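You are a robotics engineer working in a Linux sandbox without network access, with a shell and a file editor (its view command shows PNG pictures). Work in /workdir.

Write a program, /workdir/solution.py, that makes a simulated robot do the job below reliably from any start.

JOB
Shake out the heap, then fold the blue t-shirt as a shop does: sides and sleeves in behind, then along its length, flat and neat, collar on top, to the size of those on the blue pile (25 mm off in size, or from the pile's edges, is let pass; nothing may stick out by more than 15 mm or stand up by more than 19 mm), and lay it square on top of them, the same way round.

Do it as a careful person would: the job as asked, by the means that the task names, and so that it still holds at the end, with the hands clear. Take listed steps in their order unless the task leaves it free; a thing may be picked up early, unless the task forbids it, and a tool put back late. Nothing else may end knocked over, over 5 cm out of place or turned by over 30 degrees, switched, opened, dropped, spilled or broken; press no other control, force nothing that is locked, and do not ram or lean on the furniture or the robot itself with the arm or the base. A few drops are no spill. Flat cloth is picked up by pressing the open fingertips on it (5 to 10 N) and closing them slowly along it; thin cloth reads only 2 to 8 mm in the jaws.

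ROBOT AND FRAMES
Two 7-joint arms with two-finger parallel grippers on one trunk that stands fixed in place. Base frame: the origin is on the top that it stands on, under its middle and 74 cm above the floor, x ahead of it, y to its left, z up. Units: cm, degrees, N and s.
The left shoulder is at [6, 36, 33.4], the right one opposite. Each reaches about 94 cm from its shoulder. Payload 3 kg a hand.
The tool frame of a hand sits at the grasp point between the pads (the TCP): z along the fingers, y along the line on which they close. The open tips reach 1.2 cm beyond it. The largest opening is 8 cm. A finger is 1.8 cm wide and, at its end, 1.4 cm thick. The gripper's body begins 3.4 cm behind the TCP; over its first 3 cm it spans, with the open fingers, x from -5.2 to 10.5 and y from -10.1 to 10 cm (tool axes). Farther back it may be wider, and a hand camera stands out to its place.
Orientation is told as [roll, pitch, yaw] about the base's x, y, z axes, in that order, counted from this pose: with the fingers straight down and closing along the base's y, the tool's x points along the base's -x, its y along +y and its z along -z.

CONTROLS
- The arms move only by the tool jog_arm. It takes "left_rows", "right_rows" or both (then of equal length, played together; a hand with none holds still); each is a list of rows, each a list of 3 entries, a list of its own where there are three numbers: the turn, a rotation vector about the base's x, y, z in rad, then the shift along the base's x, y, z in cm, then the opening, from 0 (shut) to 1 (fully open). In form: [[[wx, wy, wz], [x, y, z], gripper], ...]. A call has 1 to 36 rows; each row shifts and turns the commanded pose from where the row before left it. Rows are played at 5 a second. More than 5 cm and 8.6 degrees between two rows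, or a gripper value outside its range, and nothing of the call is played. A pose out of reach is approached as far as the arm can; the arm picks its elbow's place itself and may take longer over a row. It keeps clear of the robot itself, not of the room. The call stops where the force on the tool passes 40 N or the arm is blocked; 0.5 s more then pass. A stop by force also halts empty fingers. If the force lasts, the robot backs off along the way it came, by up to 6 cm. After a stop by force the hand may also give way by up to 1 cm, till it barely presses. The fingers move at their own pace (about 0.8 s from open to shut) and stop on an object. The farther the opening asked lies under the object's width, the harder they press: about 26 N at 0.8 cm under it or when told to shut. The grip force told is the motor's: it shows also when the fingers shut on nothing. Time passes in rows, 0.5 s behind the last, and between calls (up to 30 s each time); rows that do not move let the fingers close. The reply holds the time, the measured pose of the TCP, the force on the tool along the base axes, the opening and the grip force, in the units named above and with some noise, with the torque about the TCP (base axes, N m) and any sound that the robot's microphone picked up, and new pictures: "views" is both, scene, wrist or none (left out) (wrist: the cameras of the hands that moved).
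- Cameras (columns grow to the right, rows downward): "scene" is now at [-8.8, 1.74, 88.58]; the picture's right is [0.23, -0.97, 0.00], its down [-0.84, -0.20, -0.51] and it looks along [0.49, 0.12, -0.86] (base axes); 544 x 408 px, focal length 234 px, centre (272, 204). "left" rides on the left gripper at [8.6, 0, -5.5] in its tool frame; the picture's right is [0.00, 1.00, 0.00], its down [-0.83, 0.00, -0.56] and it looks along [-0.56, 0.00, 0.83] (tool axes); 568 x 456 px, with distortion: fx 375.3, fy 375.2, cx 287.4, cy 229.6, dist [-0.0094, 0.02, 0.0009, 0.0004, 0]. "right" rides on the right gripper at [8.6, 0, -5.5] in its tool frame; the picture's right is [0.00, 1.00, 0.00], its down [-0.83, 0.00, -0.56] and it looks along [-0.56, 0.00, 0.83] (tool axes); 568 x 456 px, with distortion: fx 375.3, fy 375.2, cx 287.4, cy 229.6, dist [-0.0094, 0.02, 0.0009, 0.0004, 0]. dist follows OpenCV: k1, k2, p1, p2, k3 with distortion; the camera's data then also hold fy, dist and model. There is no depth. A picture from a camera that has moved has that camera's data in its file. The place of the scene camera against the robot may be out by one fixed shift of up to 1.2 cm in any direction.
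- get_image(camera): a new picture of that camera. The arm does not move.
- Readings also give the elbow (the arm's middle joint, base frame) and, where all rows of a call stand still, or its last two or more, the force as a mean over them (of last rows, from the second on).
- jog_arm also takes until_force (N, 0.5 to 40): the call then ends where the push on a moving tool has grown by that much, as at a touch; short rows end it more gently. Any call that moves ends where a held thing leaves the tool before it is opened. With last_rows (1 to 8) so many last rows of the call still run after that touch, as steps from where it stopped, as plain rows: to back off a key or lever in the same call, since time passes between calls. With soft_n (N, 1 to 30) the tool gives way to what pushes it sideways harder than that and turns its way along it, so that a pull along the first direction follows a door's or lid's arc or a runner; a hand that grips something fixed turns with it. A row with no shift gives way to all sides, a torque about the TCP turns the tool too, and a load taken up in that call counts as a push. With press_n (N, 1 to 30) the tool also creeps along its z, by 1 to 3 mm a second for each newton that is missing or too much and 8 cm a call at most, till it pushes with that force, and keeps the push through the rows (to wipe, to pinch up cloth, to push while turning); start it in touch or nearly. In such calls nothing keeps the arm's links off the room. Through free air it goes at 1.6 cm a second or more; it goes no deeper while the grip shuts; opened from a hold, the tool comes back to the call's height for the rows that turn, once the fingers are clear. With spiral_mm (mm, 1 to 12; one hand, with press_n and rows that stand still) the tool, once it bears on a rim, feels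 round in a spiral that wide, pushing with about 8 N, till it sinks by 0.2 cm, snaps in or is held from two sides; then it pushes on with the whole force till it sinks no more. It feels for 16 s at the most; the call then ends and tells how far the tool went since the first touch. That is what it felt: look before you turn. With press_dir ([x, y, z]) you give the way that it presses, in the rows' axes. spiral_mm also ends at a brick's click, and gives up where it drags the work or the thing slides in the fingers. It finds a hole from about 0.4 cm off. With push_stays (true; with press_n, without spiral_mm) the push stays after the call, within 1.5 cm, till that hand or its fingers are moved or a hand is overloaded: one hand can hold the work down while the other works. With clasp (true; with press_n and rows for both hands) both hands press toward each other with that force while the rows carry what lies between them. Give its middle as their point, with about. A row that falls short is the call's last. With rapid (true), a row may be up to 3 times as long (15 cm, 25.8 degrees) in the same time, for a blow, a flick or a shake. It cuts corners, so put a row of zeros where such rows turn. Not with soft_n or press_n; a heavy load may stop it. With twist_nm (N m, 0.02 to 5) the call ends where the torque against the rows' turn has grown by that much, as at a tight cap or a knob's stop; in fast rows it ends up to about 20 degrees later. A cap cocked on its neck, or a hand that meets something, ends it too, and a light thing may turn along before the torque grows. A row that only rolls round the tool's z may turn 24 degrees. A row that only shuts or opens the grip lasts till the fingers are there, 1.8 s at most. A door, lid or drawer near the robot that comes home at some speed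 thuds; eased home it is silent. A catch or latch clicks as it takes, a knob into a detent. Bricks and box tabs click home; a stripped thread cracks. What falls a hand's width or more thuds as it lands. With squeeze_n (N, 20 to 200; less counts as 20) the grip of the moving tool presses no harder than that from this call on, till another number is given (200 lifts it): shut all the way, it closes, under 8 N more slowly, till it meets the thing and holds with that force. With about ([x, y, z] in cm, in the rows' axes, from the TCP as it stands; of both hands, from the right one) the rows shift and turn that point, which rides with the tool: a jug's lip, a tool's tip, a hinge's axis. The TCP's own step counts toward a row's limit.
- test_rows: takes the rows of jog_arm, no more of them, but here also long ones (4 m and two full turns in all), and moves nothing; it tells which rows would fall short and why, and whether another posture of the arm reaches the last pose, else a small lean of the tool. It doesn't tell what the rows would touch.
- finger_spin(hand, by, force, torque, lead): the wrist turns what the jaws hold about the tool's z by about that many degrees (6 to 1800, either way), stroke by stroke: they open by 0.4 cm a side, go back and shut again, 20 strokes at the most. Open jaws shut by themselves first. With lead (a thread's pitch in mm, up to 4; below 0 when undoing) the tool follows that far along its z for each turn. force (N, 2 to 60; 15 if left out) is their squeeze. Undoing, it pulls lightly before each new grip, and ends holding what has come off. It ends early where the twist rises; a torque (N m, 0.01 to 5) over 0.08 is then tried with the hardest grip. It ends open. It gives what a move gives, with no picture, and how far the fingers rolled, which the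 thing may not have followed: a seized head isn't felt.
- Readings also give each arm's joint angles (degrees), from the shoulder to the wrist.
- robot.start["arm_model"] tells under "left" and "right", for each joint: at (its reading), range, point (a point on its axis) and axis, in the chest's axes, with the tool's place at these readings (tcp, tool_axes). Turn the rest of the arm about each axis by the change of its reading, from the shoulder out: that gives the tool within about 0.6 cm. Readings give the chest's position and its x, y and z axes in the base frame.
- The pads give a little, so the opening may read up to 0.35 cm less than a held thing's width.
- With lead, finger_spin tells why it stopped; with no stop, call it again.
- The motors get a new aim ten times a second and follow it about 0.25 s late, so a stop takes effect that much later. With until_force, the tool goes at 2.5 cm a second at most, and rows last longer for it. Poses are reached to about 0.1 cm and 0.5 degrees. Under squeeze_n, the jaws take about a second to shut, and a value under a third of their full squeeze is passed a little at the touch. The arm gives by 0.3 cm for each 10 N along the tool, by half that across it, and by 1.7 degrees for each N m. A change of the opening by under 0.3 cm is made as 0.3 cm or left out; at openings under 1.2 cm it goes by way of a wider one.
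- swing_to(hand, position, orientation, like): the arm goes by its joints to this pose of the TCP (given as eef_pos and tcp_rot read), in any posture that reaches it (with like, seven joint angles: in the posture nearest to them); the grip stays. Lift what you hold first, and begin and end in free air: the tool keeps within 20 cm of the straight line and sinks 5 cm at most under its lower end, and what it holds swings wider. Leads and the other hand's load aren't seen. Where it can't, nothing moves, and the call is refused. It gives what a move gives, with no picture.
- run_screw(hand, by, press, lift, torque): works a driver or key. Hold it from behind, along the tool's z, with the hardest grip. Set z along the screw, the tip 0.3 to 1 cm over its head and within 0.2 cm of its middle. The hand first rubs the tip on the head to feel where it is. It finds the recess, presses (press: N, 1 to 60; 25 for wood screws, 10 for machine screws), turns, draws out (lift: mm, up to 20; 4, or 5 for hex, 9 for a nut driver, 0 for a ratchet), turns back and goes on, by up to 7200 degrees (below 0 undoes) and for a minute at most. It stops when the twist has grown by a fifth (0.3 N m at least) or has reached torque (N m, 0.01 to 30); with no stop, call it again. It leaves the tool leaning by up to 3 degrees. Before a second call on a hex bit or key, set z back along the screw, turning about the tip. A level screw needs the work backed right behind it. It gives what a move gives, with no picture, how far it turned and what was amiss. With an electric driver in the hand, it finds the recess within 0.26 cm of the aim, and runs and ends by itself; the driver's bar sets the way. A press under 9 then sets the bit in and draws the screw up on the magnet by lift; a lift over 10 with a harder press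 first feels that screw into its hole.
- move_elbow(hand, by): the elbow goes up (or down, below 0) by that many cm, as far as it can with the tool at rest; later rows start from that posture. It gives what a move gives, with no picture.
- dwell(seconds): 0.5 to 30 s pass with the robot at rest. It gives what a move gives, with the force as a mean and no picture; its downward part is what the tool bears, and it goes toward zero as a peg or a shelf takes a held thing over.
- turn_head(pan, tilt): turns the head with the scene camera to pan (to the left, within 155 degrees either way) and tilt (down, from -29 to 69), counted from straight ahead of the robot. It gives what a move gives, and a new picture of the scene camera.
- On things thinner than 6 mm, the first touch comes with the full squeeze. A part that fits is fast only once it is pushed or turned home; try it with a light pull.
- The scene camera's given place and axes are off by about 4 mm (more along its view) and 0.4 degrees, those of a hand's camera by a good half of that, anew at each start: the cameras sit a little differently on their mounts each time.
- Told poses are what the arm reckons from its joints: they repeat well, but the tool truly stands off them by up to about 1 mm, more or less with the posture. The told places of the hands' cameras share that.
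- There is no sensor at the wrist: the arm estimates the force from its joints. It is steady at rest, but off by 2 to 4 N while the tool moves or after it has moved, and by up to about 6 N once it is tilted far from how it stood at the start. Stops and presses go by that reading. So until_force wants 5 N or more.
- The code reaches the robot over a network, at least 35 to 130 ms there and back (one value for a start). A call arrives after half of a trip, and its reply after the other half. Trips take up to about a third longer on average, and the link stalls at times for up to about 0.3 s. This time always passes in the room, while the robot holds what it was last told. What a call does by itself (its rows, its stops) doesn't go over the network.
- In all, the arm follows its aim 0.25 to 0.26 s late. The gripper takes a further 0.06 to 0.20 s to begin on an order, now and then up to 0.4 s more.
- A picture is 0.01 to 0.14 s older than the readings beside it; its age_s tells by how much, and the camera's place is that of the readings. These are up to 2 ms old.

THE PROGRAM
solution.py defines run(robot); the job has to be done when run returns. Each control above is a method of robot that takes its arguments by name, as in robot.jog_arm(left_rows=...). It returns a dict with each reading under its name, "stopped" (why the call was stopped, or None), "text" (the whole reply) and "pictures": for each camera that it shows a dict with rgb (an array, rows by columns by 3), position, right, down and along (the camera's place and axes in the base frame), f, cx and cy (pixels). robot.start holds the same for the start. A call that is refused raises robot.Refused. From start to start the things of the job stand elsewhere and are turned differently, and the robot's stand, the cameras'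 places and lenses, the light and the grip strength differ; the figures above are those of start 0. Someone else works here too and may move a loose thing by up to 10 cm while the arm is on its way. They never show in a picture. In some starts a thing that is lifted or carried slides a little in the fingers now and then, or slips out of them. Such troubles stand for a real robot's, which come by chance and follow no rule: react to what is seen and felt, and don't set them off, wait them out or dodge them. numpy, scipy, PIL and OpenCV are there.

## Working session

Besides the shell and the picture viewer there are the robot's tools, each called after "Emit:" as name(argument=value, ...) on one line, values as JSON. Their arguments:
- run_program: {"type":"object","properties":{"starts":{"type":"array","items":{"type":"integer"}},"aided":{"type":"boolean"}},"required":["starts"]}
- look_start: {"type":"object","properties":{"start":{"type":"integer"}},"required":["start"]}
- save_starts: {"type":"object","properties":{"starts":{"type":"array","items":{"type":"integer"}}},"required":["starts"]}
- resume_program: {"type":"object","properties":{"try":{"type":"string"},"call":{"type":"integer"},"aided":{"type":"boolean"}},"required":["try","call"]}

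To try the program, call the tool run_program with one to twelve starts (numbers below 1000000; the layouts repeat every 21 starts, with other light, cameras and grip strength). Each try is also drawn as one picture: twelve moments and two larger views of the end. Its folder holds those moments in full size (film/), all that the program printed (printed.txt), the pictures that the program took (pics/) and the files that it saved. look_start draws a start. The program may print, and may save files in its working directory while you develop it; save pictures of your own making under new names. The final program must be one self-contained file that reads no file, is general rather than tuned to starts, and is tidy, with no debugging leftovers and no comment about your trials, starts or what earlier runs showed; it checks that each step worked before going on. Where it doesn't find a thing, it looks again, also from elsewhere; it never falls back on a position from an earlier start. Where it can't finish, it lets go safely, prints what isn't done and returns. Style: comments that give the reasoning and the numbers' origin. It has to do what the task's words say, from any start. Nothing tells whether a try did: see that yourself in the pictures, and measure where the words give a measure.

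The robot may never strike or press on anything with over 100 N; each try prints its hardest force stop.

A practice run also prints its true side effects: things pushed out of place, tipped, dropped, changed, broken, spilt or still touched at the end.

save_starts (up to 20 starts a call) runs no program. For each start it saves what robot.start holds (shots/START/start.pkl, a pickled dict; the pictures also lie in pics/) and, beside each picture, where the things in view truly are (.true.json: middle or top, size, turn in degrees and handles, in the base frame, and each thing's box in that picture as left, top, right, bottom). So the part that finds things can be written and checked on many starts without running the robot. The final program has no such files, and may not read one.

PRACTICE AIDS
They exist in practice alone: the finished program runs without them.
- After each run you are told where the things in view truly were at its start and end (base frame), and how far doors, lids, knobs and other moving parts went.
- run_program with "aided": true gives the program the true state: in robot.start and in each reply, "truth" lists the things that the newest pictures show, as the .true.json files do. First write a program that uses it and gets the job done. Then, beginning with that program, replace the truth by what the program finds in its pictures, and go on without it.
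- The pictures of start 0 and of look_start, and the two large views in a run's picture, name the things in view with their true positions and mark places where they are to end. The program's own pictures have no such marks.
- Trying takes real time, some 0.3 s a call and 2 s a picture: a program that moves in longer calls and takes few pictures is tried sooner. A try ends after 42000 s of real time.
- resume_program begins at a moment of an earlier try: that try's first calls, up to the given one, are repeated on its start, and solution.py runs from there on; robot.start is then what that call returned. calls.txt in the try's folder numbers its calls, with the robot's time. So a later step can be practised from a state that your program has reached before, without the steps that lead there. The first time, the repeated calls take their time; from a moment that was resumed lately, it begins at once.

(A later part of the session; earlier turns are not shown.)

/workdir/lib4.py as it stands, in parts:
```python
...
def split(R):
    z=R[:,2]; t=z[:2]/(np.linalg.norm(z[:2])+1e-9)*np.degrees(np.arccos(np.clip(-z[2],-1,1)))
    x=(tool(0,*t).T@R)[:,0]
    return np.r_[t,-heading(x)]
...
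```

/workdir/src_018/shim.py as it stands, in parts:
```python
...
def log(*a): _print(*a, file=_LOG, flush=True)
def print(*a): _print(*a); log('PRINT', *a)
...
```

View /tmp/m.png

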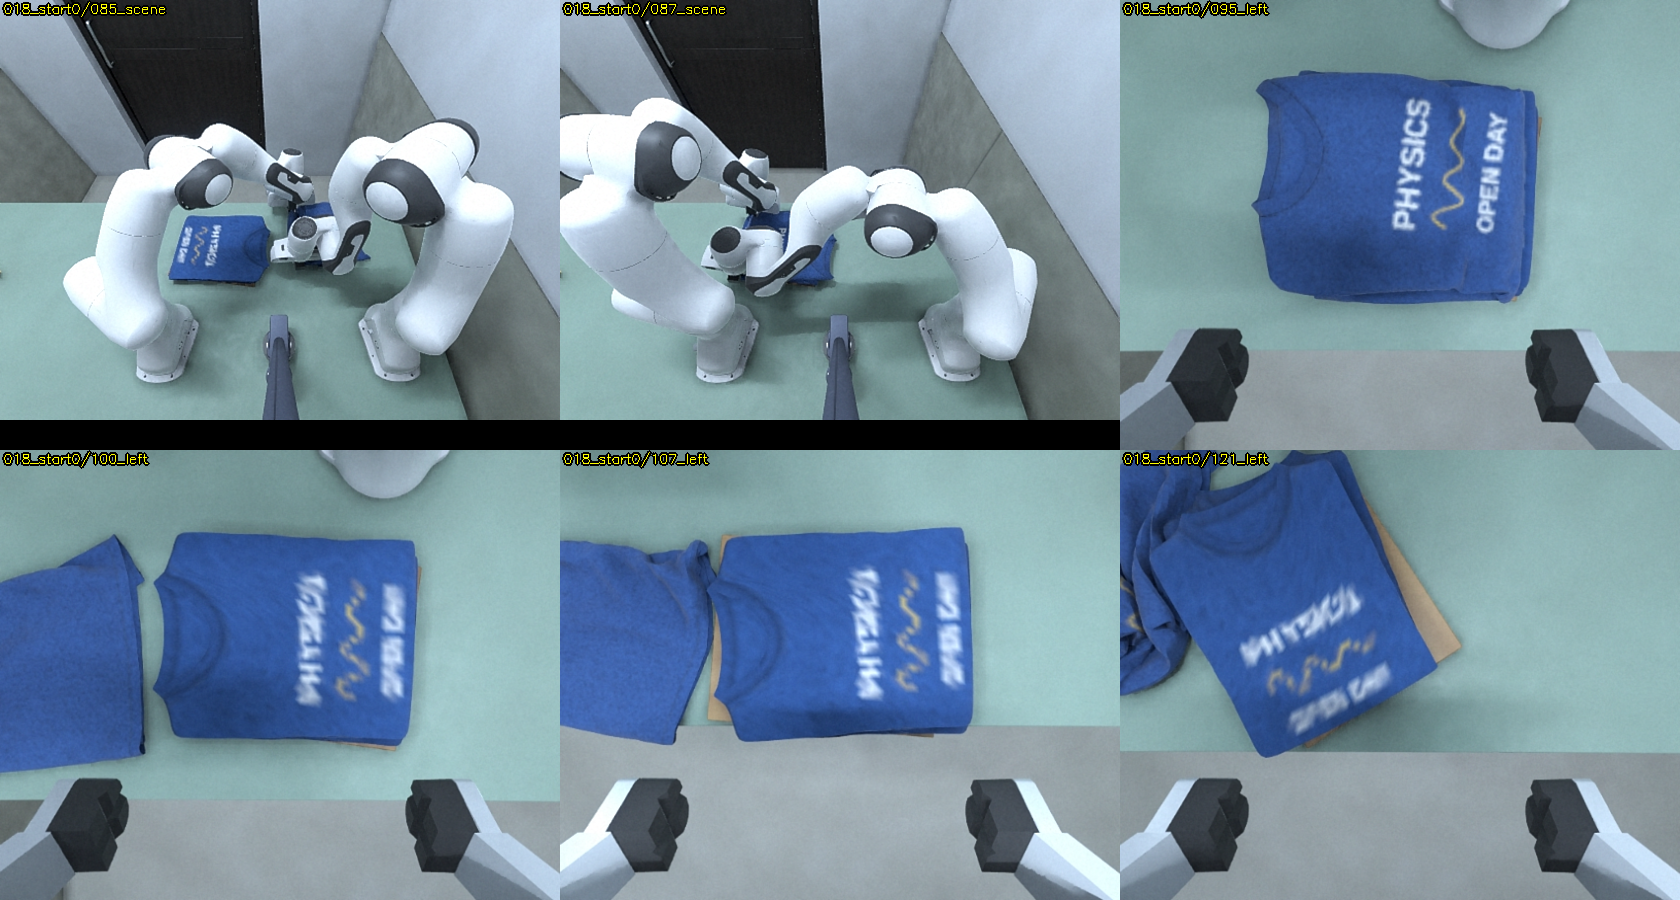

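```bash
cd /workdir && cat > pushes.py <<'E'
import re,sys,glob,numpy as np
np.set_printoptions(precision=1,suppress=True,linewidth=200)
def rows(run):
  for f in sorted(glob.glob('runs/%s_start*/log.txt'%run)):
    L=open(f).read().split('\n'); cur=None; pend=None; bad=''
    for l in L:
        m=re.match(r'--> see_pile None \(Rect\((\S+) (\S+) a=(\S+) ',l)
        if m:
            new=np.array(m.groups(),float)
            if pend is not None and 'down' not in bad: yield f.split('/')[1],cur,pend,new,bad
            cur=new;pend=None;bad=''
        m=re.match(r'== push Rect\((\S+) (\S+) a=(\S+) \S+ (\S+)',l)
        if m: pend=np.array(m.groups(),float)
        if l.startswith('PRINT A push'): bad=l[24:70]
def rel(a,b,face):
    t=b[2]-a[2]; h=np.radians(a[2]+t/2+face); d=b[:2]-a[:2]
    return np.array([d@[np.cos(h),np.sin(h)],d@[-np.sin(h),np.cos(h)],t])
if __name__=='__main__':
  for n,a,g,b,bad in sorted(rows(sys.argv[1]),key=lambda r:r[2][3]):
    r=rel(a,b,g[3]); print(n,'face',g[3],a,'goal',g[:3],rel(a,g,g[3]),'got',b,r,'R=%.0f'%(np.hypot(*r[:2])/2/np.sin(np.radians(abs(r[2])+1e-6)/2)),bad)
E
python3 pushes.py 018; cat t/dry.py; cat mock.py | head -150
```

```text
018_start0 face -90.0 [34.9 59.7  0.8] goal [45. 24. 18.] [36.9  4.1 17.2] got [44.6 24.2 18.8] [36.6  3.5 18. ] R=118 
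018_start1 face -90.0 [34.6 62.1  4.5] goal [45. 24. 18.] [39.4  2.8 13.5] got [45.2 24.7 19. ] [38.8  2.8 14.5] R=154 
018_start10 face -90.0 [35.  48.7 -1.9] goal [45. 24. 18.] [25.9  6.4 19.9] got [44.3 24.7 19.9] [25.2  5.4 21.8] R=68 
018_start2 face -90.0 [34.2 56.9  2.1] goal [45. 24. 18.] [34.3  4.9 15.9] got [44.7 24.6 18.8] [33.7  4.5 16.7] R=117 
018_start7 face -90.0 [33.7 57.3  2.9] goal [45. 24. 18.] [34.8  5.1 15.1] got [44.8 24.2 19.5] [34.6  4.5 16.6] R=121 
018_start9 face -90.0 [32.2 61.3  8.3] goal [45. 24. 18.] [39.2  4.   9.7] got [44.2 24.7 18. ] [38.4  3.4  9.7] R=228 
018_start0 face 0.0 [33.6 21.  87.5] goal [45.1 60.  88. ] [ 39.4 -10.    0.5] got [44.2 59.5 92.2] [ 38.5 -10.5   4.7] R=487 
018_start10 face 0.0 [29.2 25.5 88.8] goal [45.8 56.9 88. ] [ 31.9 -15.7  -0.8] got [38.5 56.9 88.4] [31.6 -8.5 -0.4] R=4691 
018_start2 face 0.0 [34.4 21.7 90. ] goal [44. 60. 88.] [38.5 -8.9 -2. ] got [43.6 59.9 90.7] [38.1 -9.4  0.7] R=3216 
018_start7 face 0.0 [34.8 22.6 92.3] goal [43.4 60.  88. ] [37.4 -8.7 -4.3] got [42.4 59.6 87.4] [37.  -7.5 -4.9] R=442 
018_start9 face 0.0 [34.5 24.5 87.3] goal [40.6 60.  88. ] [35.7 -4.6  0.7] got [40.9 62.2 86.8] [38.  -4.5 -0.5] R=4382 
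018_start0 face 90.0 [44.6 24.2 18.8] goal [35.3 34.9 88. ] [13.8 -3.  69.2] got [32.4 37.5 76.8] [18.  -1.7 58. ] R=19 
018_start0 face 90.0 [35.7 35.  26.9] goal [34.9 59.7  0.8] [ 24.2  -5.1 -26.1] got [35.4 35.  27.1] [0.1 0.3 0.2] R=86  something lies where the fingers should go do
018_start0 face 90.0 [35.4 35.  27.1] goal [34.9 59.7  0.8] [ 24.1  -5.5 -26.3] got [35.4 34.8 27.9] [-0.2  0.1  0.8] R=14  something lies where the fingers should go do
018_start0 face 90.0 [35.4 34.8 27.9] goal [34.9 59.7  0.8] [ 24.2  -5.7 -27.1] got [35.4 34.8 27.7] [ 0.   0.  -0.2] R=0  something lies where the fingers should go do
018_start0 face 90.0 [35.4 34.8 27.7] goal [34.9 59.7  0.8] [ 24.3  -5.6 -26.9] got [35.4 34.7 28.6] [-0.1  0.   0.9] R=6  something lies where the fingers should go do
018_start0 face 90.0 [35.4 34.7 28.6] goal [34.9 59.7  0.8] [ 24.3  -5.9 -27.8] got [35.4 35.  27.1] [ 0.3 -0.1 -1.5] R=11  something lies where the fingers should go do
018_start0 face 90.0 [35.4 35.  27.1] goal [34.9 59.7  0.8] [ 24.1  -5.5 -26.3] got [35.4 34.8 27.7] [-0.2  0.1  0.6] R=19  something lies where the fingers should go do
018_start1 face 90.0 [45.2 24.7 19. ] goal [35.9 35.4 88. ] [13.8 -3.1 69. ] got [32.9 39.1 74.5] [18.8 -2.1 55.5] R=20 
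018_start10 face 90.0 [44.3 24.7 19.9] goal [35.1 35.2 88. ] [13.6 -3.1 68.1] got [31.9 38.7 76.5] [18.6 -2.2 56.6] R=20 
018_start10 face 90.0 [35.6 37.7 34.9] goal [35.  48.7 -1.9] [ 10.7  -2.5 -36.8] got [33.5 48.3  2.9] [ 10.7  -1.4 -32. ] R=20 
018_start2 face 90.0 [44.7 24.6 18.8] goal [35.4 35.4 88. ] [13.9 -3.1 69.2] got [32.4 39.  75.7] [18.8 -2.2 56.9] R=20 
018_start2 face 90.0 [35.6 36.9 27.7] goal [34.2 56.9  2.1] [ 19.7  -3.8 -25.6] got [35.4 36.6 28.1] [-0.2  0.3  0.4] R=52  something lies where the fingers should go do
018_start2 face 90.0 [35.4 36.6 28.1] goal [34.2 56.9  2.1] [ 19.9  -4.1 -26. ] got [35.4 36.5 28.5] [-0.1  0.   0.4] R=14  something lies where the fingers should go do
018_start2 face 90.0 [35.4 36.5 28.5] goal [34.2 56.9  2.1] [ 20.   -4.2 -26.4] got [35.4 36.5 28.1] [ 0.   0.  -0.4] R=0  something lies where the fingers should go do
018_start2 face 90.0 [35.4 36.5 28.1] goal [34.2 56.9  2.1] [ 20.   -4.2 -26. ] got [35.3 36.6 27.9] [ 0.1  0.  -0.2] R=41  something lies where the fingers should go do
018_start2 face 90.0 [35.3 36.6 27.9] goal [34.2 56.9  2.1] [ 19.9  -4.2 -25.8] got [35.4 36.5 28.1] [-0.1 -0.   0.2] R=41  something lies where the fingers should go do
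018_start2 face 90.0 [35.4 36.5 28.1] goal [34.2 56.9  2.1] [ 20.   -4.2 -26. ] got [35.4 36.6 27.9] [ 0.1 -0.  -0.2] R=29  something lies where the fingers should go do
018_start2 face 90.0 [35.4 36.6 27.9] goal [34.2 56.9  2.1] [ 19.9  -4.1 -25.8] got [35.6 35.4 26.6] [-1.2  0.4 -1.3] R=54  something lies where the fingers should go do
018_start7 face 90.0 [44.8 24.2 19.5] goal [35.5 34.8 88. ] [13.8 -3.  68.5] got [32.6 38.3 74.9] [18.5 -2.1 55.4] R=20 
018_start7 face 90.0 [35.7 35.1 26.4] goal [33.7 57.3  2.9] [ 22.   -3.7 -23.5] got [35.6 34.9 27.4] [-0.1  0.2  1. ] R=13  something lies where the fingers should go do
018_start7 face 90.0 [35.6 34.9 27.4] goal [33.7 57.3  2.9] [ 22.1  -4.  -24.5] got [35.6 34.8 27.4] [-0.1  0.   0. ] R=5729578  something lies where the fingers should go do
018_start7 face 90.0 [35.6 34.8 27.4] goal [33.7 57.3  2.9] [ 22.2  -4.  -24.5] got [35.5 35.1 27.2] [ 0.3 -0.  -0.2] R=91  something lies where the fingers should go do
018_start7 face 90.0 [35.5 35.1 27.2] goal [33.7 57.3  2.9] [ 21.9  -4.  -24.3] got [35.7 34.6 27.4] [-0.5  0.1  0.2] R=154  something lies where the fingers should go do
018_start7 face 90.0 [35.7 34.6 27.4] goal [33.7 57.3  2.9] [ 22.4  -4.  -24.5] got [35.6 34.7 27.9] [0.1 0.  0.5] R=16  something lies where the fingers should go do
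018_start7 face 90.0 [35.6 34.7 27.9] goal [33.7 57.3  2.9] [ 22.3  -4.2 -25. ] got [35.6 34.9 27. ] [ 0.2 -0.1 -0.9] R=13  something lies where the fingers should go do
018_start9 face 90.0 [44.2 24.7 18. ] goal [34.9 35.6 88. ] [14.  -3.1 70. ] got [32.2 39.3 75.1] [18.8 -2.3 57.1] R=20 
018_start9 face 90.0 [33.2 43.7 24.6] goal [32.2 61.3  8.3] [ 17.2  -4.  -16.3] got [33.  60.9  5.8] [ 16.7  -4.3 -18.8] R=53 
018_start0 face 180.0 [32.4 37.5 76.8] goal [39.  22.5 90. ] [14.1  8.3 13.2] got [33.6 21.  87.7] [16.2  3.4 10.9] R=87 
018_start0 face 180.0 [44.2 59.5 92.2] goal [34.6 43.4  0.8] [ 18.3   4.1 -91.4] got [35.7 35.  26.9] [ 25.4   5.1 -65.3] R=24  stopped in row 2 (left hand): the force on th
018_start1 face 180.0 [32.9 39.1 74.5] goal [38.4 21.8 90. ] [16.4  7.8 15.5] got [34.4 20.8 90. ] [17.9  4.  15.5] R=68 
018_start10 face 180.0 [31.9 38.7 76.5] goal [28.7 26.5 90. ] [12.5 -1.7 13.5] got [29.2 25.5 88.8] [13.4 -1.  12.3] R=63 
018_start10 face 180.0 [38.5 56.9 88.4] goal [28.2 41.5 -1.9] [ 18.1   4.2 -90.3] got [35.6 37.7 34.9] [ 18.3   6.6 -53.5] R=22  stopped in row 31 (left hand): the force on t
018_start2 face 180.0 [32.4 39.  75.7] goal [39.  22.5 90. ] [15.6  8.6 14.3] got [34.4 21.7 89.8] [16.9  4.2 14.1] R=71 
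018_start2 face 180.0 [43.6 59.9 90.7] goal [34.3 44.3  2.1] [ 17.7   4.  -88.6] got [35.6 36.9 27.7] [ 23.9   4.9 -63. ] R=23  stopped in row 35 (left hand): the force on t
018_start7 face 180.0 [32.6 38.3 74.9] goal [43.4 23.  90. ] [13.7 12.7 15.1] got [34.8 22.7 92.3] [15.3  3.9 17.4] R=52 
018_start7 face 180.0 [42.4 59.6 87.4] goal [33.2 44.9  2.9] [ 16.9   3.8 -84.5] got [35.7 35.1 26.4] [ 24.2   7.8 -61. ] R=25  stopped in row 33 (left hand): the force on t
018_start9 face 180.0 [32.2 39.3 75.1] goal [40.9 22.9 90. ] [15.1 10.8 14.9] got [33.9 22.3 89.2] [16.6  4.  14.1] R=70 
018_start9 face 180.0 [40.9 62.2 86.8] goal [33.  48.3  8.3] [ 15.6   3.6 -78.5] got [33.2 43.7 24.6] [ 19.6   4.1 -62.2] R=19 
import sys,time,pickle,copy; sys.path.insert(0,'/workdir')
import numpy as np, core, cv2
from core import *
from mock import Mock
np.set_printoptions(precision=1,suppress=True,linewidth=200)
Rect.__repr__=lambda s:'Rect(%.1f %.1f a=%.1f %.1fx%.1f)'%(*s.centre,s.angle,s.length,s.width)
W={'shirt':None,'ink':None,'pile':None,'hangs':[]}
def disc(c,r): return np.linalg.norm(MAP-c,axis=2)<r
def box(r): return r.outside(MAP)<0
def spike(a,b,w=8):
    a,b=np.array(a,float),np.array(b,float); r=Rect(a,heading(b-a)); q=r.local(MAP); L=np.linalg.norm(b-a)
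    return (q[...,0]>0)&(np.abs(q[...,1])<w*(1-q[...,0]/L))
def fake(picture,points):
    p=W['pile']; cloth=box(p); ink=box(Rect(p.at(8,0),p.angle,13,15))
    if W['shirt'] is not None: cloth=cloth|W['shirt']
    if W['ink'] is not None: ink=ink|W['ink']
    return cloth,ink
core.cloth_and_ink=fake
def before(name,f):
    g=getattr(core,name)
    def w(bot,*a,**k):
        if not QUIET: print('==',name,a if name in('push','take_lowest','change_corner') else '')
        m.stage=name; f(bot,*a,**k); return g(bot,*a,**k)
    setattr(core,name,w)
def after(name,f):
    g=getattr(core,name)
    def w(bot,*a,**k):
        r=g(bot,*a,**k); f(bot,*a,**k); return r
    setattr(core,name,w)
def S(shirt,ink=None): W['shirt'],W['ink']=shirt,ink
before('pick_up',lambda b:S(disc((43,10),9)|spike((43,10),TIP)))
before('take_lowest',lambda b,h:S(spike((46,-25),(47,3)) if h=='right' else spike((46,10),(48,-20))))
before('change_corner',lambda b,h,t,d:S(disc((40,0),12)|spike((40,0),(17,10) if h=='right' and t>0 else (24,-9) if h=='right' else (31,13))))
before('hold_up',lambda b:W.update(now=W['hangs'].pop(0)))
before('lay_face_up',lambda b:0)
before('fold_sides',lambda b:S(box(Rect((38,-6),90,58,30)),box(Rect((30,-10),90,2.5,14))))
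before('see_strip',lambda b:S(box(Rect((40,-8),90,68,27)),box(Rect((40,-16),90,13,15))))
before('fold_length',lambda b,t:0)
before('see_packet',lambda b,t:S(box(Rect((40,-25.3),90,33.5,27))))
before('draw_onto_pile',lambda b,p:0)
before('check_stack',lambda b,p:S(None))
before('clear_pile',lambda b:0)
before('push',lambda b,g,f:0)
def pushed(b,g,f):
    p=b.pile; W['pile']=p.moved(p.centre+RNG.normal(0,NOISE,2),p.angle+RNG.normal(0,3*NOISE)); print('   push',f,'->',W['pile'])
after('push',pushed)
H={'diagonal':(78,[2,8,16,40,43,42,41,37,31,22],0),'mirrored':(78,[2,8,16,40,43,42,41,37,31,22][::-1],0),'sleeves':(68,[6,40,55,54,53,52,51,50,49,50],.04),'sleeves-':(68,[6,40,55,54,53,52,51,50,49,50],0),'side':(58,[40,41,43,46,47,49,52,67,64,54],.04),'side-':(58,[40,41,43,46,47,49,52,67,64,54],0),'other':(45,[60]*10,0),'short':(68,[26]*10,0),'tangled':(68,[20]*10,0),'left':(58,[54,64,67,52,49,47,46,43,41,40],0)}
_widen=core.widen
core.widen=lambda b,span,**k:_widen(b,min(span,H[W['now']][0]) if span>70 else span,**k)
def outline(bot):
    s,d,i=H[W['now']]; return np.interp(np.arange(101),np.arange(5,100,10),d),i
core.hanging_outline=outline
class M(Mock):
    def jog_arm(s,**k):
        import io,contextlib
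        f=io.StringIO()
        with contextlib.redirect_stdout(f): r=Mock.jog_arm(s,**k)
        for l in f.getvalue().splitlines(): print(s.stage if QUIET else '',l)
        return r
def go(home,hangs,shot=0,tip=(29,17),quiet=True,noise=0,seed=0):
    global m,QUIET,TIP,NOISE,RNG
    QUIET,TIP,NOISE,RNG=quiet,tip,noise,np.random.default_rng(seed)
    W.update(pile=Rect(*home,35.2,27.5),hangs=list(hangs),shirt=None,ink=None)
    m=M(pickle.load(open('/workdir/shots/%d/start.pkl'%shot,'rb')),quiet); m.stage='start'
    t=time.process_time(); core.run(m); print('  home',home,'end',W['pile'],'t=%.0f cpu=%.0f'%(m.t,time.process_time()-t))
if __name__=='__main__':
    go(((35.1,51.9),1.7),['diagonal','side'],quiet=False)
"""Kinematic dry run: checks a program's moves for reach, elbow place and row limits."""
import numpy as np, pickle, copy
from kin import *
class Refused(Exception): pass
def segdist(a,b,c,d):
    t=np.linspace(0,1,9)[:,None]; return np.linalg.norm((a+(b-a)*t)[:,None]-(c+(d-c)*t)[None],axis=2).min()
class Mock:
    Refused=Refused
    def __init__(s,st=None,quiet=False):
        s.start=st or pickle.load(open('/workdir/shots/0/start.pkl','rb')); s.t=0; s.quiet=quiet
        s.q={h:np.array(s.start[h+'_joint angles'],float) for h in ARM}
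        s.g={h:s.start[h+'_opening']/8 for h in ARM}
    def state(s):
        r=dict(s.start); r['time']=s.t; r['stopped']=None; r['text']=''
        for h,a in ARM.items():
            p,R,P,_=a.fk(s.q[h]); r[h+'_eef_pos']=np.round(p,1).tolist(); r[h+'_tcp_rot']=np.round(to_rpy(R),1).tolist(); r[h+'_opening']=max(0.4,s.g[h]*8); r[h+'_joint angles']=s.q[h].tolist(); r[h+'_elbow']=P[3].tolist()
        return r
    def gap(s):
        S={}
        for h,a in ARM.items():
            p,R,P,_=a.fk(s.q[h]); z=R[:,2]; y=R[:,1]; x=R[:,0]
            S[h]=[(P[3],P[4],6),(P[4],P[6],6.5),(P[6],p-z*10,5),(p-z*7-y*7.5,p-z*7+y*7.5,3.2),(p-z*7,p-z*6+x*8.6,2.5),(p-z*3,p,1.5),(P[1],P[3],7),(P[0]*[1,1,0],P[0],8.5)]
        return min((segdist(a,b,c,d)-r-t,i,j) for i,(a,b,r) in enumerate(S['left']) for j,(c,d,t) in enumerate(S['right']))
    def jog_arm(s,left_rows=None,right_rows=None,rapid=False,**k):
        R_={h:r for h,r in(('left',left_rows),('right',right_rows)) if r is not None}
        cur={h:ARM[h].fk(s.q[h])[:2] for h in R_}; worst={h:0 for h in R_}; E={h:[] for h in R_}; Q={h:[] for h in R_}; gap=(99,0,0)
        n=len(left_rows or right_rows); assert 1<=n<=36 and all(len(r)==n for r in R_.values())
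        for i in range(n):
            for h,rows in R_.items():
                w,d,g=rows[i]; p,R=cur[h]
                assert np.linalg.norm(d)<=5*(3 if rapid else 1) and np.degrees(np.linalg.norm(w))<=8.6*(3 if rapid else 1) and 0<=g<=1
                p=p+d; R=Rot.from_rotvec(w).as_matrix()@R; s.g[h]=g; cur[h]=(p,R)
                s.q[h],e,er,P=ARM[h].ik(s.q[h],p,R); worst[h]=max(worst[h],e,er/3); E[h]+=[P[3],P[4]]; Q[h].append(s.q[h])
            gap=min(gap,s.gap())
        for h in R_:
            e=np.array(E[h]); q=np.array(Q[h])
            flags=('SHORT %.1f '%worst[h] if worst[h]>0.3 else '')+('WALL ' if e[:,0].min()<-12 or e[::2,1].min()<-40.5 or e[:,1].min()<-46 else '')+('GAP %.1f %d %d '%gap if gap[0]<3 else '')+('Q6 ' if q[:,5].min()<-10 else '')
            if flags or not s.quiet: print('   t=%.0f'%s.t,h,np.round(cur[h][0]),'q',np.round(s.q[h]).astype(int),'min x %.0f min y %.0f q4 %.0f'%(e[:,0].min(),e[:,1].min(),q[:,3].max()),flags)
        s.t+=0.2*n+0.6
        return s.state()
    def swing_to(s,hand,position,orientation,like=None):
        if not s.quiet: print('   swing',hand,np.round(np.array(like)).astype(int))
        s.q[hand]=ARM[hand].ik(like,np.array(position),rpy(*orientation))[0]; s.t+=1.5; return s.state()
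    def move_elbow(s,hand,by): s.t+=1; return s.state()
    def test_rows(s,**k): return {'text':''}
    def get_image(s,camera): return s.state()
    def turn_head(s,**k): s.t+=1.3; return s.state()
    def dwell(s,seconds): s.t+=seconds; return s.state()
```

```bash
cd /workdir && ls runs | sed 's/_start.*//' | uniq -c | tr '\n' ' '; echo; for r in 012 013 014 015; do for d in runs/${r}_start*; do echo "$d $(grep -h -i 'line pinch' $d/log.txt $d/printed.txt 2>/dev/null | head -2 | cut -c1-200 | tr '\n' '|')"; done; done; grep -n "line pinch" -B25 -A25 exp8.py | head -130
```

```text
      1 002       1 003       2 004       8 005       3 006      12 007       4 008      12 009      12 010       1 011       1 012      12 013      12 014       1 015       1 016      12 017      12 018 
runs/012_start4 
runs/013_start0 
runs/013_start1 
runs/013_start10 
runs/013_start11 
runs/013_start2 
runs/013_start3 
runs/013_start4 
runs/013_start5 
runs/013_start6 
runs/013_start7 
runs/013_start8 
runs/013_start9 
runs/014_start0 line pinch 0 0.32 0.43|line pinch 0 0.32 0.43|
runs/014_start1 line pinch 1 0.59 0.44|line pinch 1 0.59 0.44|
runs/014_start10 
runs/014_start11 line pinch 3 0.41 0.41|line pinch 3 0.41 0.41|
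runs/014_start2 
runs/014_start3 line pinch 3 0.52 0.85|line pinch 3 0.52 0.85|
runs/014_start4 line pinch 0 0.38 0.36|line pinch 0 0.38 0.36|
runs/014_start5 line pinch 1 0.4 0.4|line pinch 1 0.4 0.4|
runs/014_start6 
runs/014_start7 
runs/014_start8 line pinch 0 0.25 0.36|line pinch 0 0.25 0.36|
runs/014_start9 line pinch 1 0.42 0.42|line pinch 1 0.42 0.42|
runs/015_start3 
84-        except Failed as e: say('again:',e)
85-    raise Failed('not spread')
86-def lay_face_up(b):
87-    y=both(lambda h:b.pos(h)[1]); L={'left':0,'right':b.lead}
88-    b.move(**both(lambda h:[([25,y[h],57+L[h]],up(h,-40,10),0),([25,y[h],32+L[h]],up(h,-42,5),0),([25+L[h]*0.5,y[h],25+L[h]*0.5],up(h,-42,5),0),([40+L[h],y[h],10],up(h,-30),0),([48+L[h],y[h],3],up(h,-25),0)]),views='scene'); truth(b); holds(b)
89-    tip=b.pos('right')[0]
90-    b.move(**both(lambda h:[(None,None,0.5),(b.pos(h)+[2,0,3],None,0.5),(b.pos(h)+[3,0,12],None,0.5)]))
91-    return tip
92-def fold_line(b,tip,flap=10.0):
93-    P=shirt_pts(b,overview(b),0.3)
94-    far=P[:,0]>38; hem_y=np.max(P[far][:,1])
95-    ys=hem_y-np.arange(5,18,1.0); seam=np.median([P[np.abs(P[:,1]-v)<0.3][:,0].max() for v in ys])
96-    x={'left':seam-flap,'right':tip-22.2}
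97-    ends=both(lambda h:np.array([x[h],SG[h]*np.max(SG[h]*P[np.abs(P[:,0]-x[h])<0.8][:,1])]))
98-    say('seam %.1f'%seam,'line',ends['right'],ends['left'])
99-    return ends
100-def let_go(b,out):
101-    P=both(b.pos)
102-    b.move(**both(lambda h:[(None,None,0.35),(P[h]+np.r_[out[h]*2.5,0.3],None,0.35),(P[h]+np.r_[out[h]*5,1.5],None,0.35),(P[h]+np.r_[out[h]*5,12],None,0.35)]),ease=False)
103-def tuck(b,ends,width=27):
104-    across=b.kind in (0,3); op=(0.7,0.7,0.6,0.58)[b.kind]; inset=(1.6,2.0,0.9,1.6)[b.kind]
105-    R=lambda h,tx=0:up(h,tx) if across else tool(0,tx)
106-    pts=both(lambda h:ends[h]-[0,SG[h]*inset])
107-    b.move(**both(lambda h:([*pts[h],22],R(h),op)),**FAST)
108-    pinch(b,both(lambda h:([*pts[h],1.2],R(h))),open_=op,views='wrist',scoop=both(lambda h:np.array([0,-SG[h]*2.4])) if b.kind==2 else None)
109:    truth(b); say('line pinch',b.kind,b.st['left_opening'],b.st['right_opening'])
110-    w=np.linalg.norm(b.pos('left')-b.pos('right')); y=both(lambda h:-7+SG[h]*w/2)
111-    xb=53-width; g=op*4-1.2 if across else -0.8
112-    b.move(**both(lambda h:[([42,y[h],25],R(h,-10),0),([xb+23,y[h],53],R(h,-5),0)]))
113-    down=lambda h:[([xb+9,y[h],38-g],R(h,-25),0),([xb-2,y[h],width-g],R(h,-40),0)]
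114-    back=lambda h:[([xb+4,y[h],width-6-g],R(h,-40),0),([xb+width-6-g,y[h],6],R(h,-30),0),([xb+width-g,y[h],2.4],R(h,-30),0)]
115-    y=both(lambda h:-7+SG[h]*(30 if across else 32))
116-    b.prepare(**both(lambda h:[([xb+23,y[h],53],None,0)]+down(h)+back(h)))
117-    w=stretch(b,64)-0.7; y=both(lambda h:-7+SG[h]*w/2)
118-    b.move(**both(lambda h:([xb+23,y[h],51],None,0)),views='scene'); truth(b); holds(b)
119-    say('line span %.1f'%w,b.st['left_wrist_force'],b.st['right_wrist_force'])
120-    b.move(**both(down),views='scene'); truth(b)
121-    b.move(**both(back),views='both'); truth(b); holds(b)
122-    let_go(b,both(lambda h:np.array([1.,0]) if across else np.array([0.,SG[h]])))
123-def strip(b):
124-    P=shirt_pts(b,overview(b),0.6); y0,y1=P[:,1].min(),P[:,1].max()
125-    X=lambda v:(float(P[np.abs(P[:,1]-v)<0.5][:,0].min()),float(P[np.abs(P[:,1]-v)<0.5][:,0].max()))
126-    say('strip y %.1f %.1f'%(y0,y1),'x',[X(v) for v in np.linspace(y0+5,y1-4,7)],'top',top_z(b))
127-    yf=y0+34.3
128-    return yf,X(yf)
129-def top_z(b): return [t['top_z'] for t in b.st.get('truth') or [] if 'own_corners' in t]
130-def halve(b,yf,xs):
131-    X={'left':xs[0]+1.6,'right':xs[1]-1.6}; w=X['right']-X['left']; xc=(X['right']+X['left'])/2
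132-    Y={'left':0,'right':180}; OUT={'left':5,'right':20}
133-    def at(h,c,z,a,lean=0,w=w,more=0):
134-        d=unit(a); t=SG[h]*(OUT[h]+(more if h=='right' else 0))*d-lean*unit(a+90)
```

```bash
cd /workdir && for r in 017 018; do for s in 0 1 2 3 4 5 6 7 8 9 10 11; do echo "== $r $s"; grep -A3 "fold_line" runs/${r}_start$s/printed.txt | grep -v "^--" | cut -c1-210; done; done 2>&1 | grep -v widen
```

```text
== 017 0
 31 t=75 fold_line {'left': array([42.8, 23. ]), 'right': array([ 40. , -35.5])} 
 35 t=85 pinch  [('left', array([43. , 21.4,  1.5]), 0.49, 6.3), ('right', array([ 40.1, -33.8,   1.7]), 0.35, 3.8)]
FLAW the shirt is not as wide as the pile
Attempt 1 failed: a hand did not get where it was sent
== 017 1
 84 t=212 fold_line {'left': array([44.5, 23. ]), 'right': array([ 39.3, -34.5])} 
 88 t=222 pinch  [('left', array([44.7, 21.4,  1.5]), 0.78, 12.3), ('right', array([ 39.4, -32.8,   1.6]), 0.25, 8.5)]
FLAW the shirt is not as wide as the pile
Attempt 1 failed: a hand did not get where it was sent
127 t=325 fold_line {'left': array([44.3, 18.8]), 'right': array([ 41., -33.])} 
131 t=332 pinch  [('left', array([44.3, 17.1,  1.5]), 0.34, 7.9), ('right', array([ 41.2, -31.4,   1.7]), 0.57, 6.3)]
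FLAW the shirt does not lie at its full length
FLAW the print is not in the middle
== 017 2
== 017 3
 31 t=80 fold_line {'left': array([45. , 19.2]), 'right': array([ 38.8, -35.5])} 
 35 t=88 pinch  [('left', array([45.2, 17.5,  1.7]), 0.26, 3.4), ('right', array([ 38.8, -33.9,   1.7]), 0.33, 7.1)]
Attempt 1 failed: a hand did not get where it was sent
 52 t=130 pinch  [('right', array([49.6, 24.8,  1.6]), 0.41, 6.1)]
122 t=313 fold_line {'left': array([44., 15.]), 'right': array([ 40.3, -36.8])} 
126 t=323 pinch  [('left', array([44.1, 13.3,  1.5]), 0.26, 3.8), ('right', array([ 40.2, -35.1,   1.6]), 0.59, 5.1)]
Attempt 2 failed: a hand did not get where it was sent
Not done: the shirt is not folded and laid on the pile
== 017 4
 31 t=78 fold_line {'left': array([46.8, 20.8]), 'right': array([ 39.8, -34.2])} 
 35 t=88 pinch  [('left', array([46.9, 19.1,  1.4]), 0.28, 7.1), ('right', array([ 39.8, -32.6,   1.6]), 0.3, 5.8)]
FLAW the shirt is not as wide as the pile
Attempt 1 failed: a hand did not get where it was sent
== 017 5
 31 t=79 fold_line {'left': array([44. , 24.2]), 'right': array([ 40.3, -34.8])} 
 36 t=86 pinch  [('left', array([44.1, 22.7,  1.6]), 0.25, 0.1), ('right', array([ 40.2, -33. ,   1.7]), 0.34, 1.2)]
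Attempt 1 failed: a hand did not get where it was sent
 53 t=123 pinch  [('right', array([50.5, 23.9,  1.5]), 0.43, 3.0)]
== 017 6
== 017 7
== 017 8
 31 t=80 fold_line {'left': array([45.3, 22.2]), 'right': array([ 39. , -35.5])} 
 35 t=90 pinch  [('left', array([45.4, 20.6,  1.6]), 0.4, 3.8), ('right', array([ 39.1, -33.8,   1.7]), 0.42, 3.9)]
FLAW the shirt is not as wide as the pile
Attempt 1 failed: a hand did not get where it was sent
== 017 9
== 017 10
== 017 11
 31 t=80 fold_line {'left': array([42. , 21.8]), 'right': array([ 38.8, -34.2])} 
 35 t=86 pinch  [('left', array([42.3, 20.1,  1.7]), 0.29, 3.0), ('right', array([ 38.9, -32.7,   1.7]), 0.29, 5.9)]
FLAW a corner sticks out at the side
Attempt 1 failed: a corner sticks out at the side
== 018 0
 28 t=96 fold_line {'left': array([48.3, 19.2]), 'right': array([ 40.8, -36.8])} 
 31 t=104 pinch  [('left', array([48.4, 17.2,  1.5]), 0.38, 7.2), ('right', array([ 40.8, -35.1,   1.5]), 0.26, 8.9)]
FLAW a corner sticks out at the side
== 018 1
 75 t=299 fold_line {'left': array([48.8, 20.5]), 'right': array([ 42.8, -36.2])} 
 78 t=306 pinch  [('left', array([49. , 18.5,  1.5]), 0.38, 6.8), ('right', array([ 42.9, -34.7,   1.5]), 0.34, 5.6)]
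FLAW the shirt is not as wide as the pile
== 018 2
 28 t=95 fold_line {'left': array([49.3, 20.2]), 'right': array([ 41.5, -35.5])} 
 31 t=103 pinch  [('left', array([49.5, 18.2,  1.6]), 0.49, 8.8), ('right', array([ 41.6, -33.9,   1.6]), 0.27, 0.6)]
FLAW the shirt is not as wide as the pile
== 018 3
 28 t=89 fold_line {'left': array([48. , 22.8]), 'right': array([ 40., -35.])} 
 31 t=102 pinch  [('left', array([48.2, 20.7,  1.5]), 0.78, 6.3), ('right', array([ 40.1, -33.4,   1.6]), 0.37, 7.5)]
FLAW the hem was not caught by both layers
== 018 4
 28 t=95 fold_line {'left': array([46. , 22.5]), 'right': array([ 41.5, -33.5])} 
 31 t=103 pinch  [('left', array([46. , 20.4,  1.5]), 0.28, 8.4), ('right', array([ 41.5, -31.9,   1.5]), 0.32, 7.8)]
FLAW a corner sticks out at the side
== 018 5
 28 t=94 fold_line {'left': array([47. , 23.5]), 'right': array([ 41. , -32.5])} 
 32 t=101 pinch  [('left', array([47.2, 21.4,  1.6]), 0.31, 0.6), ('right', array([ 41.1, -30.9,   1.6]), 0.34, 0.9)]
FLAW a corner sticks out at the side
== 018 6
 35 t=130 fold_line {'left': array([48.5, 20.8]), 'right': array([ 42.8, -34.2])} 
 38 t=137 pinch  [('left', array([48.6, 18.7,  1.5]), 0.38, 7.5), ('right', array([ 42.9, -32.6,   1.5]), 0.3, 8.1)]
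FLAW the shirt is not as wide as the pile
== 018 7
 29 t=94 fold_line {'left': array([47.3, 23. ]), 'right': array([ 42. , -33.5])} 
 32 t=102 pinch  [('left', array([47.3, 21. ,  1.5]), 0.28, 5.6), ('right', array([ 42.2, -31.9,   1.6]), 0.25, 3.0)]
FLAW the shirt is not as wide as the pile
== 018 8
 28 t=89 fold_line {'left': array([47.3, 22.2]), 'right': array([ 40. , -35.2])} 
 31 t=101 pinch  [('left', array([47.4, 20.2,  1.5]), 0.25, 10.6), ('right', array([ 40.1, -33.7,   1.6]), 0.73, 6.9)]
FLAW the hem was not caught by both layers
== 018 9
 36 t=131 fold_line {'left': array([48. , 18.2]), 'right': array([ 43., -36.])} 
 39 t=141 pinch  [('left', array([48.1, 16.2,  1.4]), 0.38, 7.4), ('right', array([ 43.1, -34.4,   1.6]), 0.34, 10.3)]
FLAW a corner sticks out at the side
== 018 10
 28 t=94 fold_line {'left': array([46.5, 21. ]), 'right': array([ 39.5, -33.5])} 
 31 t=101 pinch  [('left', array([46.9, 19. ,  1.7]), 0.21, 15.5), ('right', array([ 39.6, -31.9,   1.6]), 0.32, 7.0)]
FLAW the hem was not caught by both layers
 40 t=129 fold_line {'left': array([42.3, 27.5]), 'right': array([ 47.3, -34.8])} 
 43 t=140 pinch  [('left', array([42.4, 25.4,  1.5]), 0.29, 10.9), ('right', array([ 47.3, -33.2,   1.4]), 0.25, 6.1)]
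FLAW the hem was not caught by both layers
== 018 11
 28 t=84 fold_line {'left': array([48.5, 20.5]), 'right': array([ 41.3, -36.8])} 
 31 t=96 pinch  [('left', array([48.7, 18.5,  1.5]), 0.78, 6.8), ('right', array([ 41.4, -35.2,   1.5]), 0.35, 4.8)]
FLAW the shirt is not as wide as the pile
```

```bash
cd /workdir && grep -h "truth\|^== " runs/018_start0/log.txt | grep -v "pinch\|widen" | sed -E 's/.*\]\] //' | cut -c1-100 | uniq | head -70; python3 - <<'E'
import json,glob
print(open(sorted(glob.glob('/workdir/shots/0/pics/*scene.true.json'))[0]).read()[:2500])
E
diff src_017/d_cloth.py src/d_cloth.py | sed -n 1,140p
```

```text
[40.6, -0.1, 0.5] 0.12 14.4
== find_pile
[40.6, -0.1, 0.5] 0.12 14.4
== pick_up
[40.6, -0.1, 0.5] 0.12 14.4
[39.6, 0.0, 0.4] 0.12 12.6
== take_lowest right
[47.2, 19.0, 48.1] 0.07 83.3
[46.2, 18.7, 47.9] 0.06 83.3
[38.5, -32.2, 8.4] 0.17 41.8
[38.4, -32.3, 8.4] 0.17 41.7
[38.4, -32.2, 8.3] 0.16 41.7
== hold_up
[39.0, -17.6, 28.4] 0.16 62.1
[43.2, -24.7, 29.5] 0.12 62.0
[42.0, -24.1, 29.3] 0.12 62.1
[42.2, -24.4, 29.2] 0.11 62.1
== change_corner right 0.6 42.5
[29.0, -25.8, 0.2] 0.44 20.4
[30.6, -23.3, 0.2] 0.51 19.8
[29.7, -21.9, 0.2] 0.52 19.8
== hold_up
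[46.9, -30.3, 24.3] 0.13 61.4
[44.6, -24.5, 23.9] 0.1 61.3
[45.0, -32.3, 33.8] 0.09 71.7
[44.8, -31.3, 33.7] 0.1 71.8
== lay_face_up
[44.8, -31.1, 33.7] 0.1 71.8
[25.7, -29.2, 3.3] 0.55 7.3
[25.4, -29.0, 2.9] 0.56 7.4
== fold_sides
== fold_line
[25.4, -29.0, 2.9] 0.56 7.4
[27.5, -30.5, 2.7] 0.55 7.4
[47.5, -36.2, 33.4] 0.14 52.0
[47.9, -38.0, 33.2] 0.11 51.9
[35.8, -38.3, 0.2] 0.49 3.1
[36.1, -38.0, 0.2] 0.49 2.9
== see_strip
[36.1, -38.0, 0.2] 0.49 2.9
== fold_length Rect(40.7 -23.3 a=90.3 34.3x25.3)
[36.1, -38.0, 0.2] 0.49 2.9
[37.0, -35.6, 0.2] 0.46 3.6
[36.9, -37.7, 0.2] 0.19 25.1
[37.0, -33.7, 0.2] 0.24 4.9
[37.0, -33.7, 0.2] 0.25 5.5
== see_packet Rect(40.7 -23.3 a=90.3 34.3x25.3)
[37.0, -33.7, 0.2] 0.25 5.5
== fetch_pile Rect(41.3 -19.7 a=93.1 31.3x26.8)
== see_pile 4.7
[37.0, -33.7, 0.2] 0.25 5.5
== push Rect(45.0 24.0 a=18.0 35.2x27.5) -90
[37.0, -33.7, 0.2] 0.25 5.5
== see_pile 4.7
[37.0, -33.7, 0.2] 0.25 5.5
== push Rect(35.3 34.9 a=88.0 35.2x27.5) 90
[37.0, -33.7, 0.2] 0.25 5.5
== see_pile 4.7
[37.0, -33.7, 0.2] 0.25 5.5
== push Rect(39.0 22.5 a=90.0 35.2x27.5) 180
[37.0, -33.7, 0.2] 0.25 5.5
== see_pile 4.7
[37.0, -33.7, 0.2] 0.25 5.5
== see_packet Rect(40.7 -23.3 a=90.3 34.3x25.3)
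[37.0, -33.7, 0.2] 0.25 5.5
== draw_onto_pile Rect(41.5 -19.6 a=94.0 31.2x26.8)
[37.0, -33.7, 0.2] 0.25 5.5
[37.0, -33.0, 0.2] 0.24 4.8
[28.6, -21.5, 0.2] 0.2 18.3
[28.5, 3.3, 4.8] 0.28 10.8
{"time_s": 0.0, "things": [{"name": "blue t-shirt", "centre": [43.8, 10.8, 4.4], "corners": [[50.8, 19.9, 0.3], [29.2, 17.4, 0.7], [36.6, -0.1, 1.0], [51.3, 4.5, 6.1]], "top_z": 14.4, "own_corners": [[42.9, 20.2, 0.4], [45.6, 9.8, 0.2], [31.2, 18.9, 1.2], [49.7, 17.7, 0.1]], "lies_open": 0.12, "neck": [40.6, -0.1, 0.5], "box": [253, 171, 305, 227]}]}
10c10
<         R = bot.arm[h].eased(np.add(p, [0, 0, 3]), R, axis=R[:, 1])
---
>         R = bot.arm[h].eased(np.add(p, [0, 0, 3]), R, axis=R[:, 1], roomy=len(targets) == 1)
13,16c13,18
<     bot.move(**{h: [(p + [0, 0, 1.2], R, opening), (p, R, opening)] for h, (p, R) in poses.items()},
<              ease=False, touch=True)
<     if bot.jog(poses, [0])['stopped']:  # too much cloth under the tips: ease off
<         bot.jog(poses, [0.15, 0])
---
>     # Slowly over the last 2 cm, or the touch is a blow; then shut by 1 cm a row, sinking a trace.
>     steps = [(z, opening) for z in (2, 1.2, 0.7, 0.35, 0.1, 0, 0)]
>     steps += [(-0.01 * k, g) for k, g in enumerate(np.arange(opening - 0.12, 0.15, -0.12), 1)]
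>     steps.append((steps[-1][0], 0))
>     if bot.move(**{h: [(p + [0, 0, z], R, g) for z, g in steps] for h, (p, R) in poses.items()}, ease=False, touch=True):
>         bot.jog(poses, [0.1, 0])  # too much cloth under the tips: ease off, and shut
26,27c28,29
<     """Draw the hands apart along y to that span. The knit takes about 1.3 N for each cm of stretch,
<     so 12 N ends it harmlessly where the cloth between them is shorter than supposed."""
---
>     """Draw the hands apart along y to that span, or till the cloth is taut; gives the span reached.
>     8 N is twice the error of the force reading, and stretches the knit by about 4 cm."""
30c32
<              step=0.5, ease=False, touch=True, until_force=12, **options)
---
>              step=0.5, ease=False, touch=True, until_force=8, **options)
31a34
>     return bot.pos('left')[1] - bot.pos('right')[1]
60c63
< LONG_SPAN = 66.0  # sleeve to sleeve; the diagonal is 71
---
> LONG_SPAN = 77.0  # draws the diagonal taut, which is the longest way across the shirt
103,104c106,107
<     Gives that, whether the print faces the robot, and how far the shirt hangs down."""
<     def hands(span, lead, middle):
---
>     Gives that, and how far below the hands the corner hangs that is to be taken next."""
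>     def hands(span, lead=0, middle=0):
108,113c111,114
<     bot.move(**hands(np.clip(apart - 1, 26, 50), LEAD, -3), rapid=True, step=7, turn=14)
<     widen(bot, SIDE_SPAN, views='scene')
<     long = np.median(hanging_outline(bot)[0][35:66]) > 9.5  # a side sags by 5 at most, the others by 15
<     if long:
<         bot.move(**hands(SIDE_SPAN + 3, 0, 0))
<         widen(bot, LONG_SPAN)
---
>     bot.move(**hands(np.clip(apart - 1, 26, 50)), rapid=True, step=7, turn=14)
>     span = widen(bot, LONG_SPAN)
>     long = span > 63  # a side is taut at 60 or less, the two sleeves at 66 or more
>     bot.move(**(hands(span - 3) if long else hands(min(span - 2, SIDE_SPAN), LEAD, -3)))
115,135c116,136
<     _, depth, ink = hanging_outline(bot)
<     printed = ink > 0.008  # the print is 3 to 6 % of the front
<     left, right = np.median(depth[18:27]), np.median(depth[74:83])
<     if long:
<         # Between the sleeves hangs the whole body; beside a hem corner only a narrow wedge.
<         if min(np.median(depth[20:30]), np.median(depth[70:80])) > 36:
<             return 'sleeves', printed, np.median(depth[30:70])
<         if min(left, right) < 30:
<             return 'diagonal' if left < right else 'sleeve left', printed, depth.max()
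<     elif depth.max() > 56:
<         # Under a side hangs the body's width of 48, and the other sleeve below that.
<         if depth.argmax() > 60 and 33 < np.median(depth[12:30]) < 52:
<             return 'side', printed, np.median(depth[10:30])
<         if depth.argmax() < 55:
<             return 'sleeve left', printed, depth.max()
<     return 'other', printed, depth.max()
< 
< 
< def change_corner(bot, hand, toward, depth, look_y):
<     """Trail the shirt's lower edge onto the table. While the other hand keeps it up, this one
<     lets go and takes the corner that lies farthest that way."""
---
>     depth, ink = hanging_outline(bot)
>     lowest = depth.max()
> 
>     def at(percent, within=4):
>         return np.median(depth[percent - within:percent + within + 1])
> 
>     if lowest < 24:  # even folded in half, the shirt would hang lower
>         return 'tangled', lowest
>     if long and min(at(25), at(75)) > 43:  # between the sleeves hangs the body's whole length
>         return 'sleeves', at(50, 20)
>     if long and lowest > 35 and min(at(10), at(90)) < 20:  # beside a hem corner hangs only a thin wedge
>         return 'diagonal' if at(10, 8) < at(90, 8) else 'mirrored', lowest
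>     # Under a side hangs the body's width of 48, then the other sleeve, then the shoulders.
>     if not long and span > 49 and 30 < at(37, 12) < 51 and lowest > 55 and depth.argmax() > 55 and at(90) > 40:
>         return 'side, front' if ink > 0.008 else 'side, back', at(30, 10)  # the print is 3 to 6 % of the front
>     return 'other', lowest
> 
> 
> def change_corner(bot, hand, slant, depth):
>     """Trail the shirt's lower edge onto the table. While the other hand keeps it up, this one lets
>     go and takes the corner that hung lowest, counting slant cm more for each cm to the left."""
143,144c144,145
<                        ([36, look_y, 32], tool(-80 * s, -20, 14 * s), 1)]}, views='wrist', **FAST)
<     spot, way = corner(View(bot.state['pictures'][hand], 0.5).shirt(bot.pile)[0], toward)
---
>                        ([36, 6 * s + 11 * slant, 32], tool(-80 * s, -20, 14 * s), 1)]}, views='wrist', **FAST)
>     spot, way = corner(View(bot.state['pictures'][hand], 0.5).shirt(bot.pile)[0], [-1, slant])
147a149,154
> # For each hold: the hand that changes, and the slant that singles out its next corner. The way leads
> # from the mirrored diagonal to both sleeves, on to a diagonal, and on to a side. From a side that
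> # shows the back, the other hem corner gives the other diagonal.
> NEXT = {'mirrored': ('right', -0.6), 'sleeves': ('left', 1), 'diagonal': ('right', 0.6), 'side, back': ('left', 1)}
> 
> 
149,152c156,158
<     """Work from whatever the hands hold to the side hold with the print toward the robot. The way
<     leads from both sleeves to a diagonal, and from a diagonal to a side."""
<     newest = 'left'
<     for _ in range(18):
---
>     """Work from whatever the hands hold to the side hold with the print toward the robot."""
>     took, mishaps = ['left', 'right'], 0  # the hands in the order in which they took hold
>     for _ in range(20):
155a162
>                 took.append('right')
157,159c164,165
<                 continue
<             if len(holding) == 1:
<                 newest = OTHER[holding[0]]
---
>             elif len(holding) == 1:
>                 took.append(OTHER[holding[0]])
161,169d166
<                 continue
<             hold, printed, depth = hold_up(bot)
<             if hold == 'side' and printed:
<                 return
<             if hold == 'other':
<                 bot.move(**{OTHER[newest]: (None, None, 1)})
<             elif hold in ('side', 'sleeves'):
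<                 newest, right_hem = 'left', hold == 'sleeves' and not printed
<                 change_corner(bot, newest, [-1, -1 if right_hem else 1], depth, -12 if right_hem else 18)
171,174c168,180
<                 newest, diagonal = 'right', hold == 'diagonal'
<                 change_corner(bot, newest, [-1, 0.6 if diagonal else -0.3], depth, 0 if diagonal else -8)
<         except Empty as why:
<             print('Taking hold again:', why)
```

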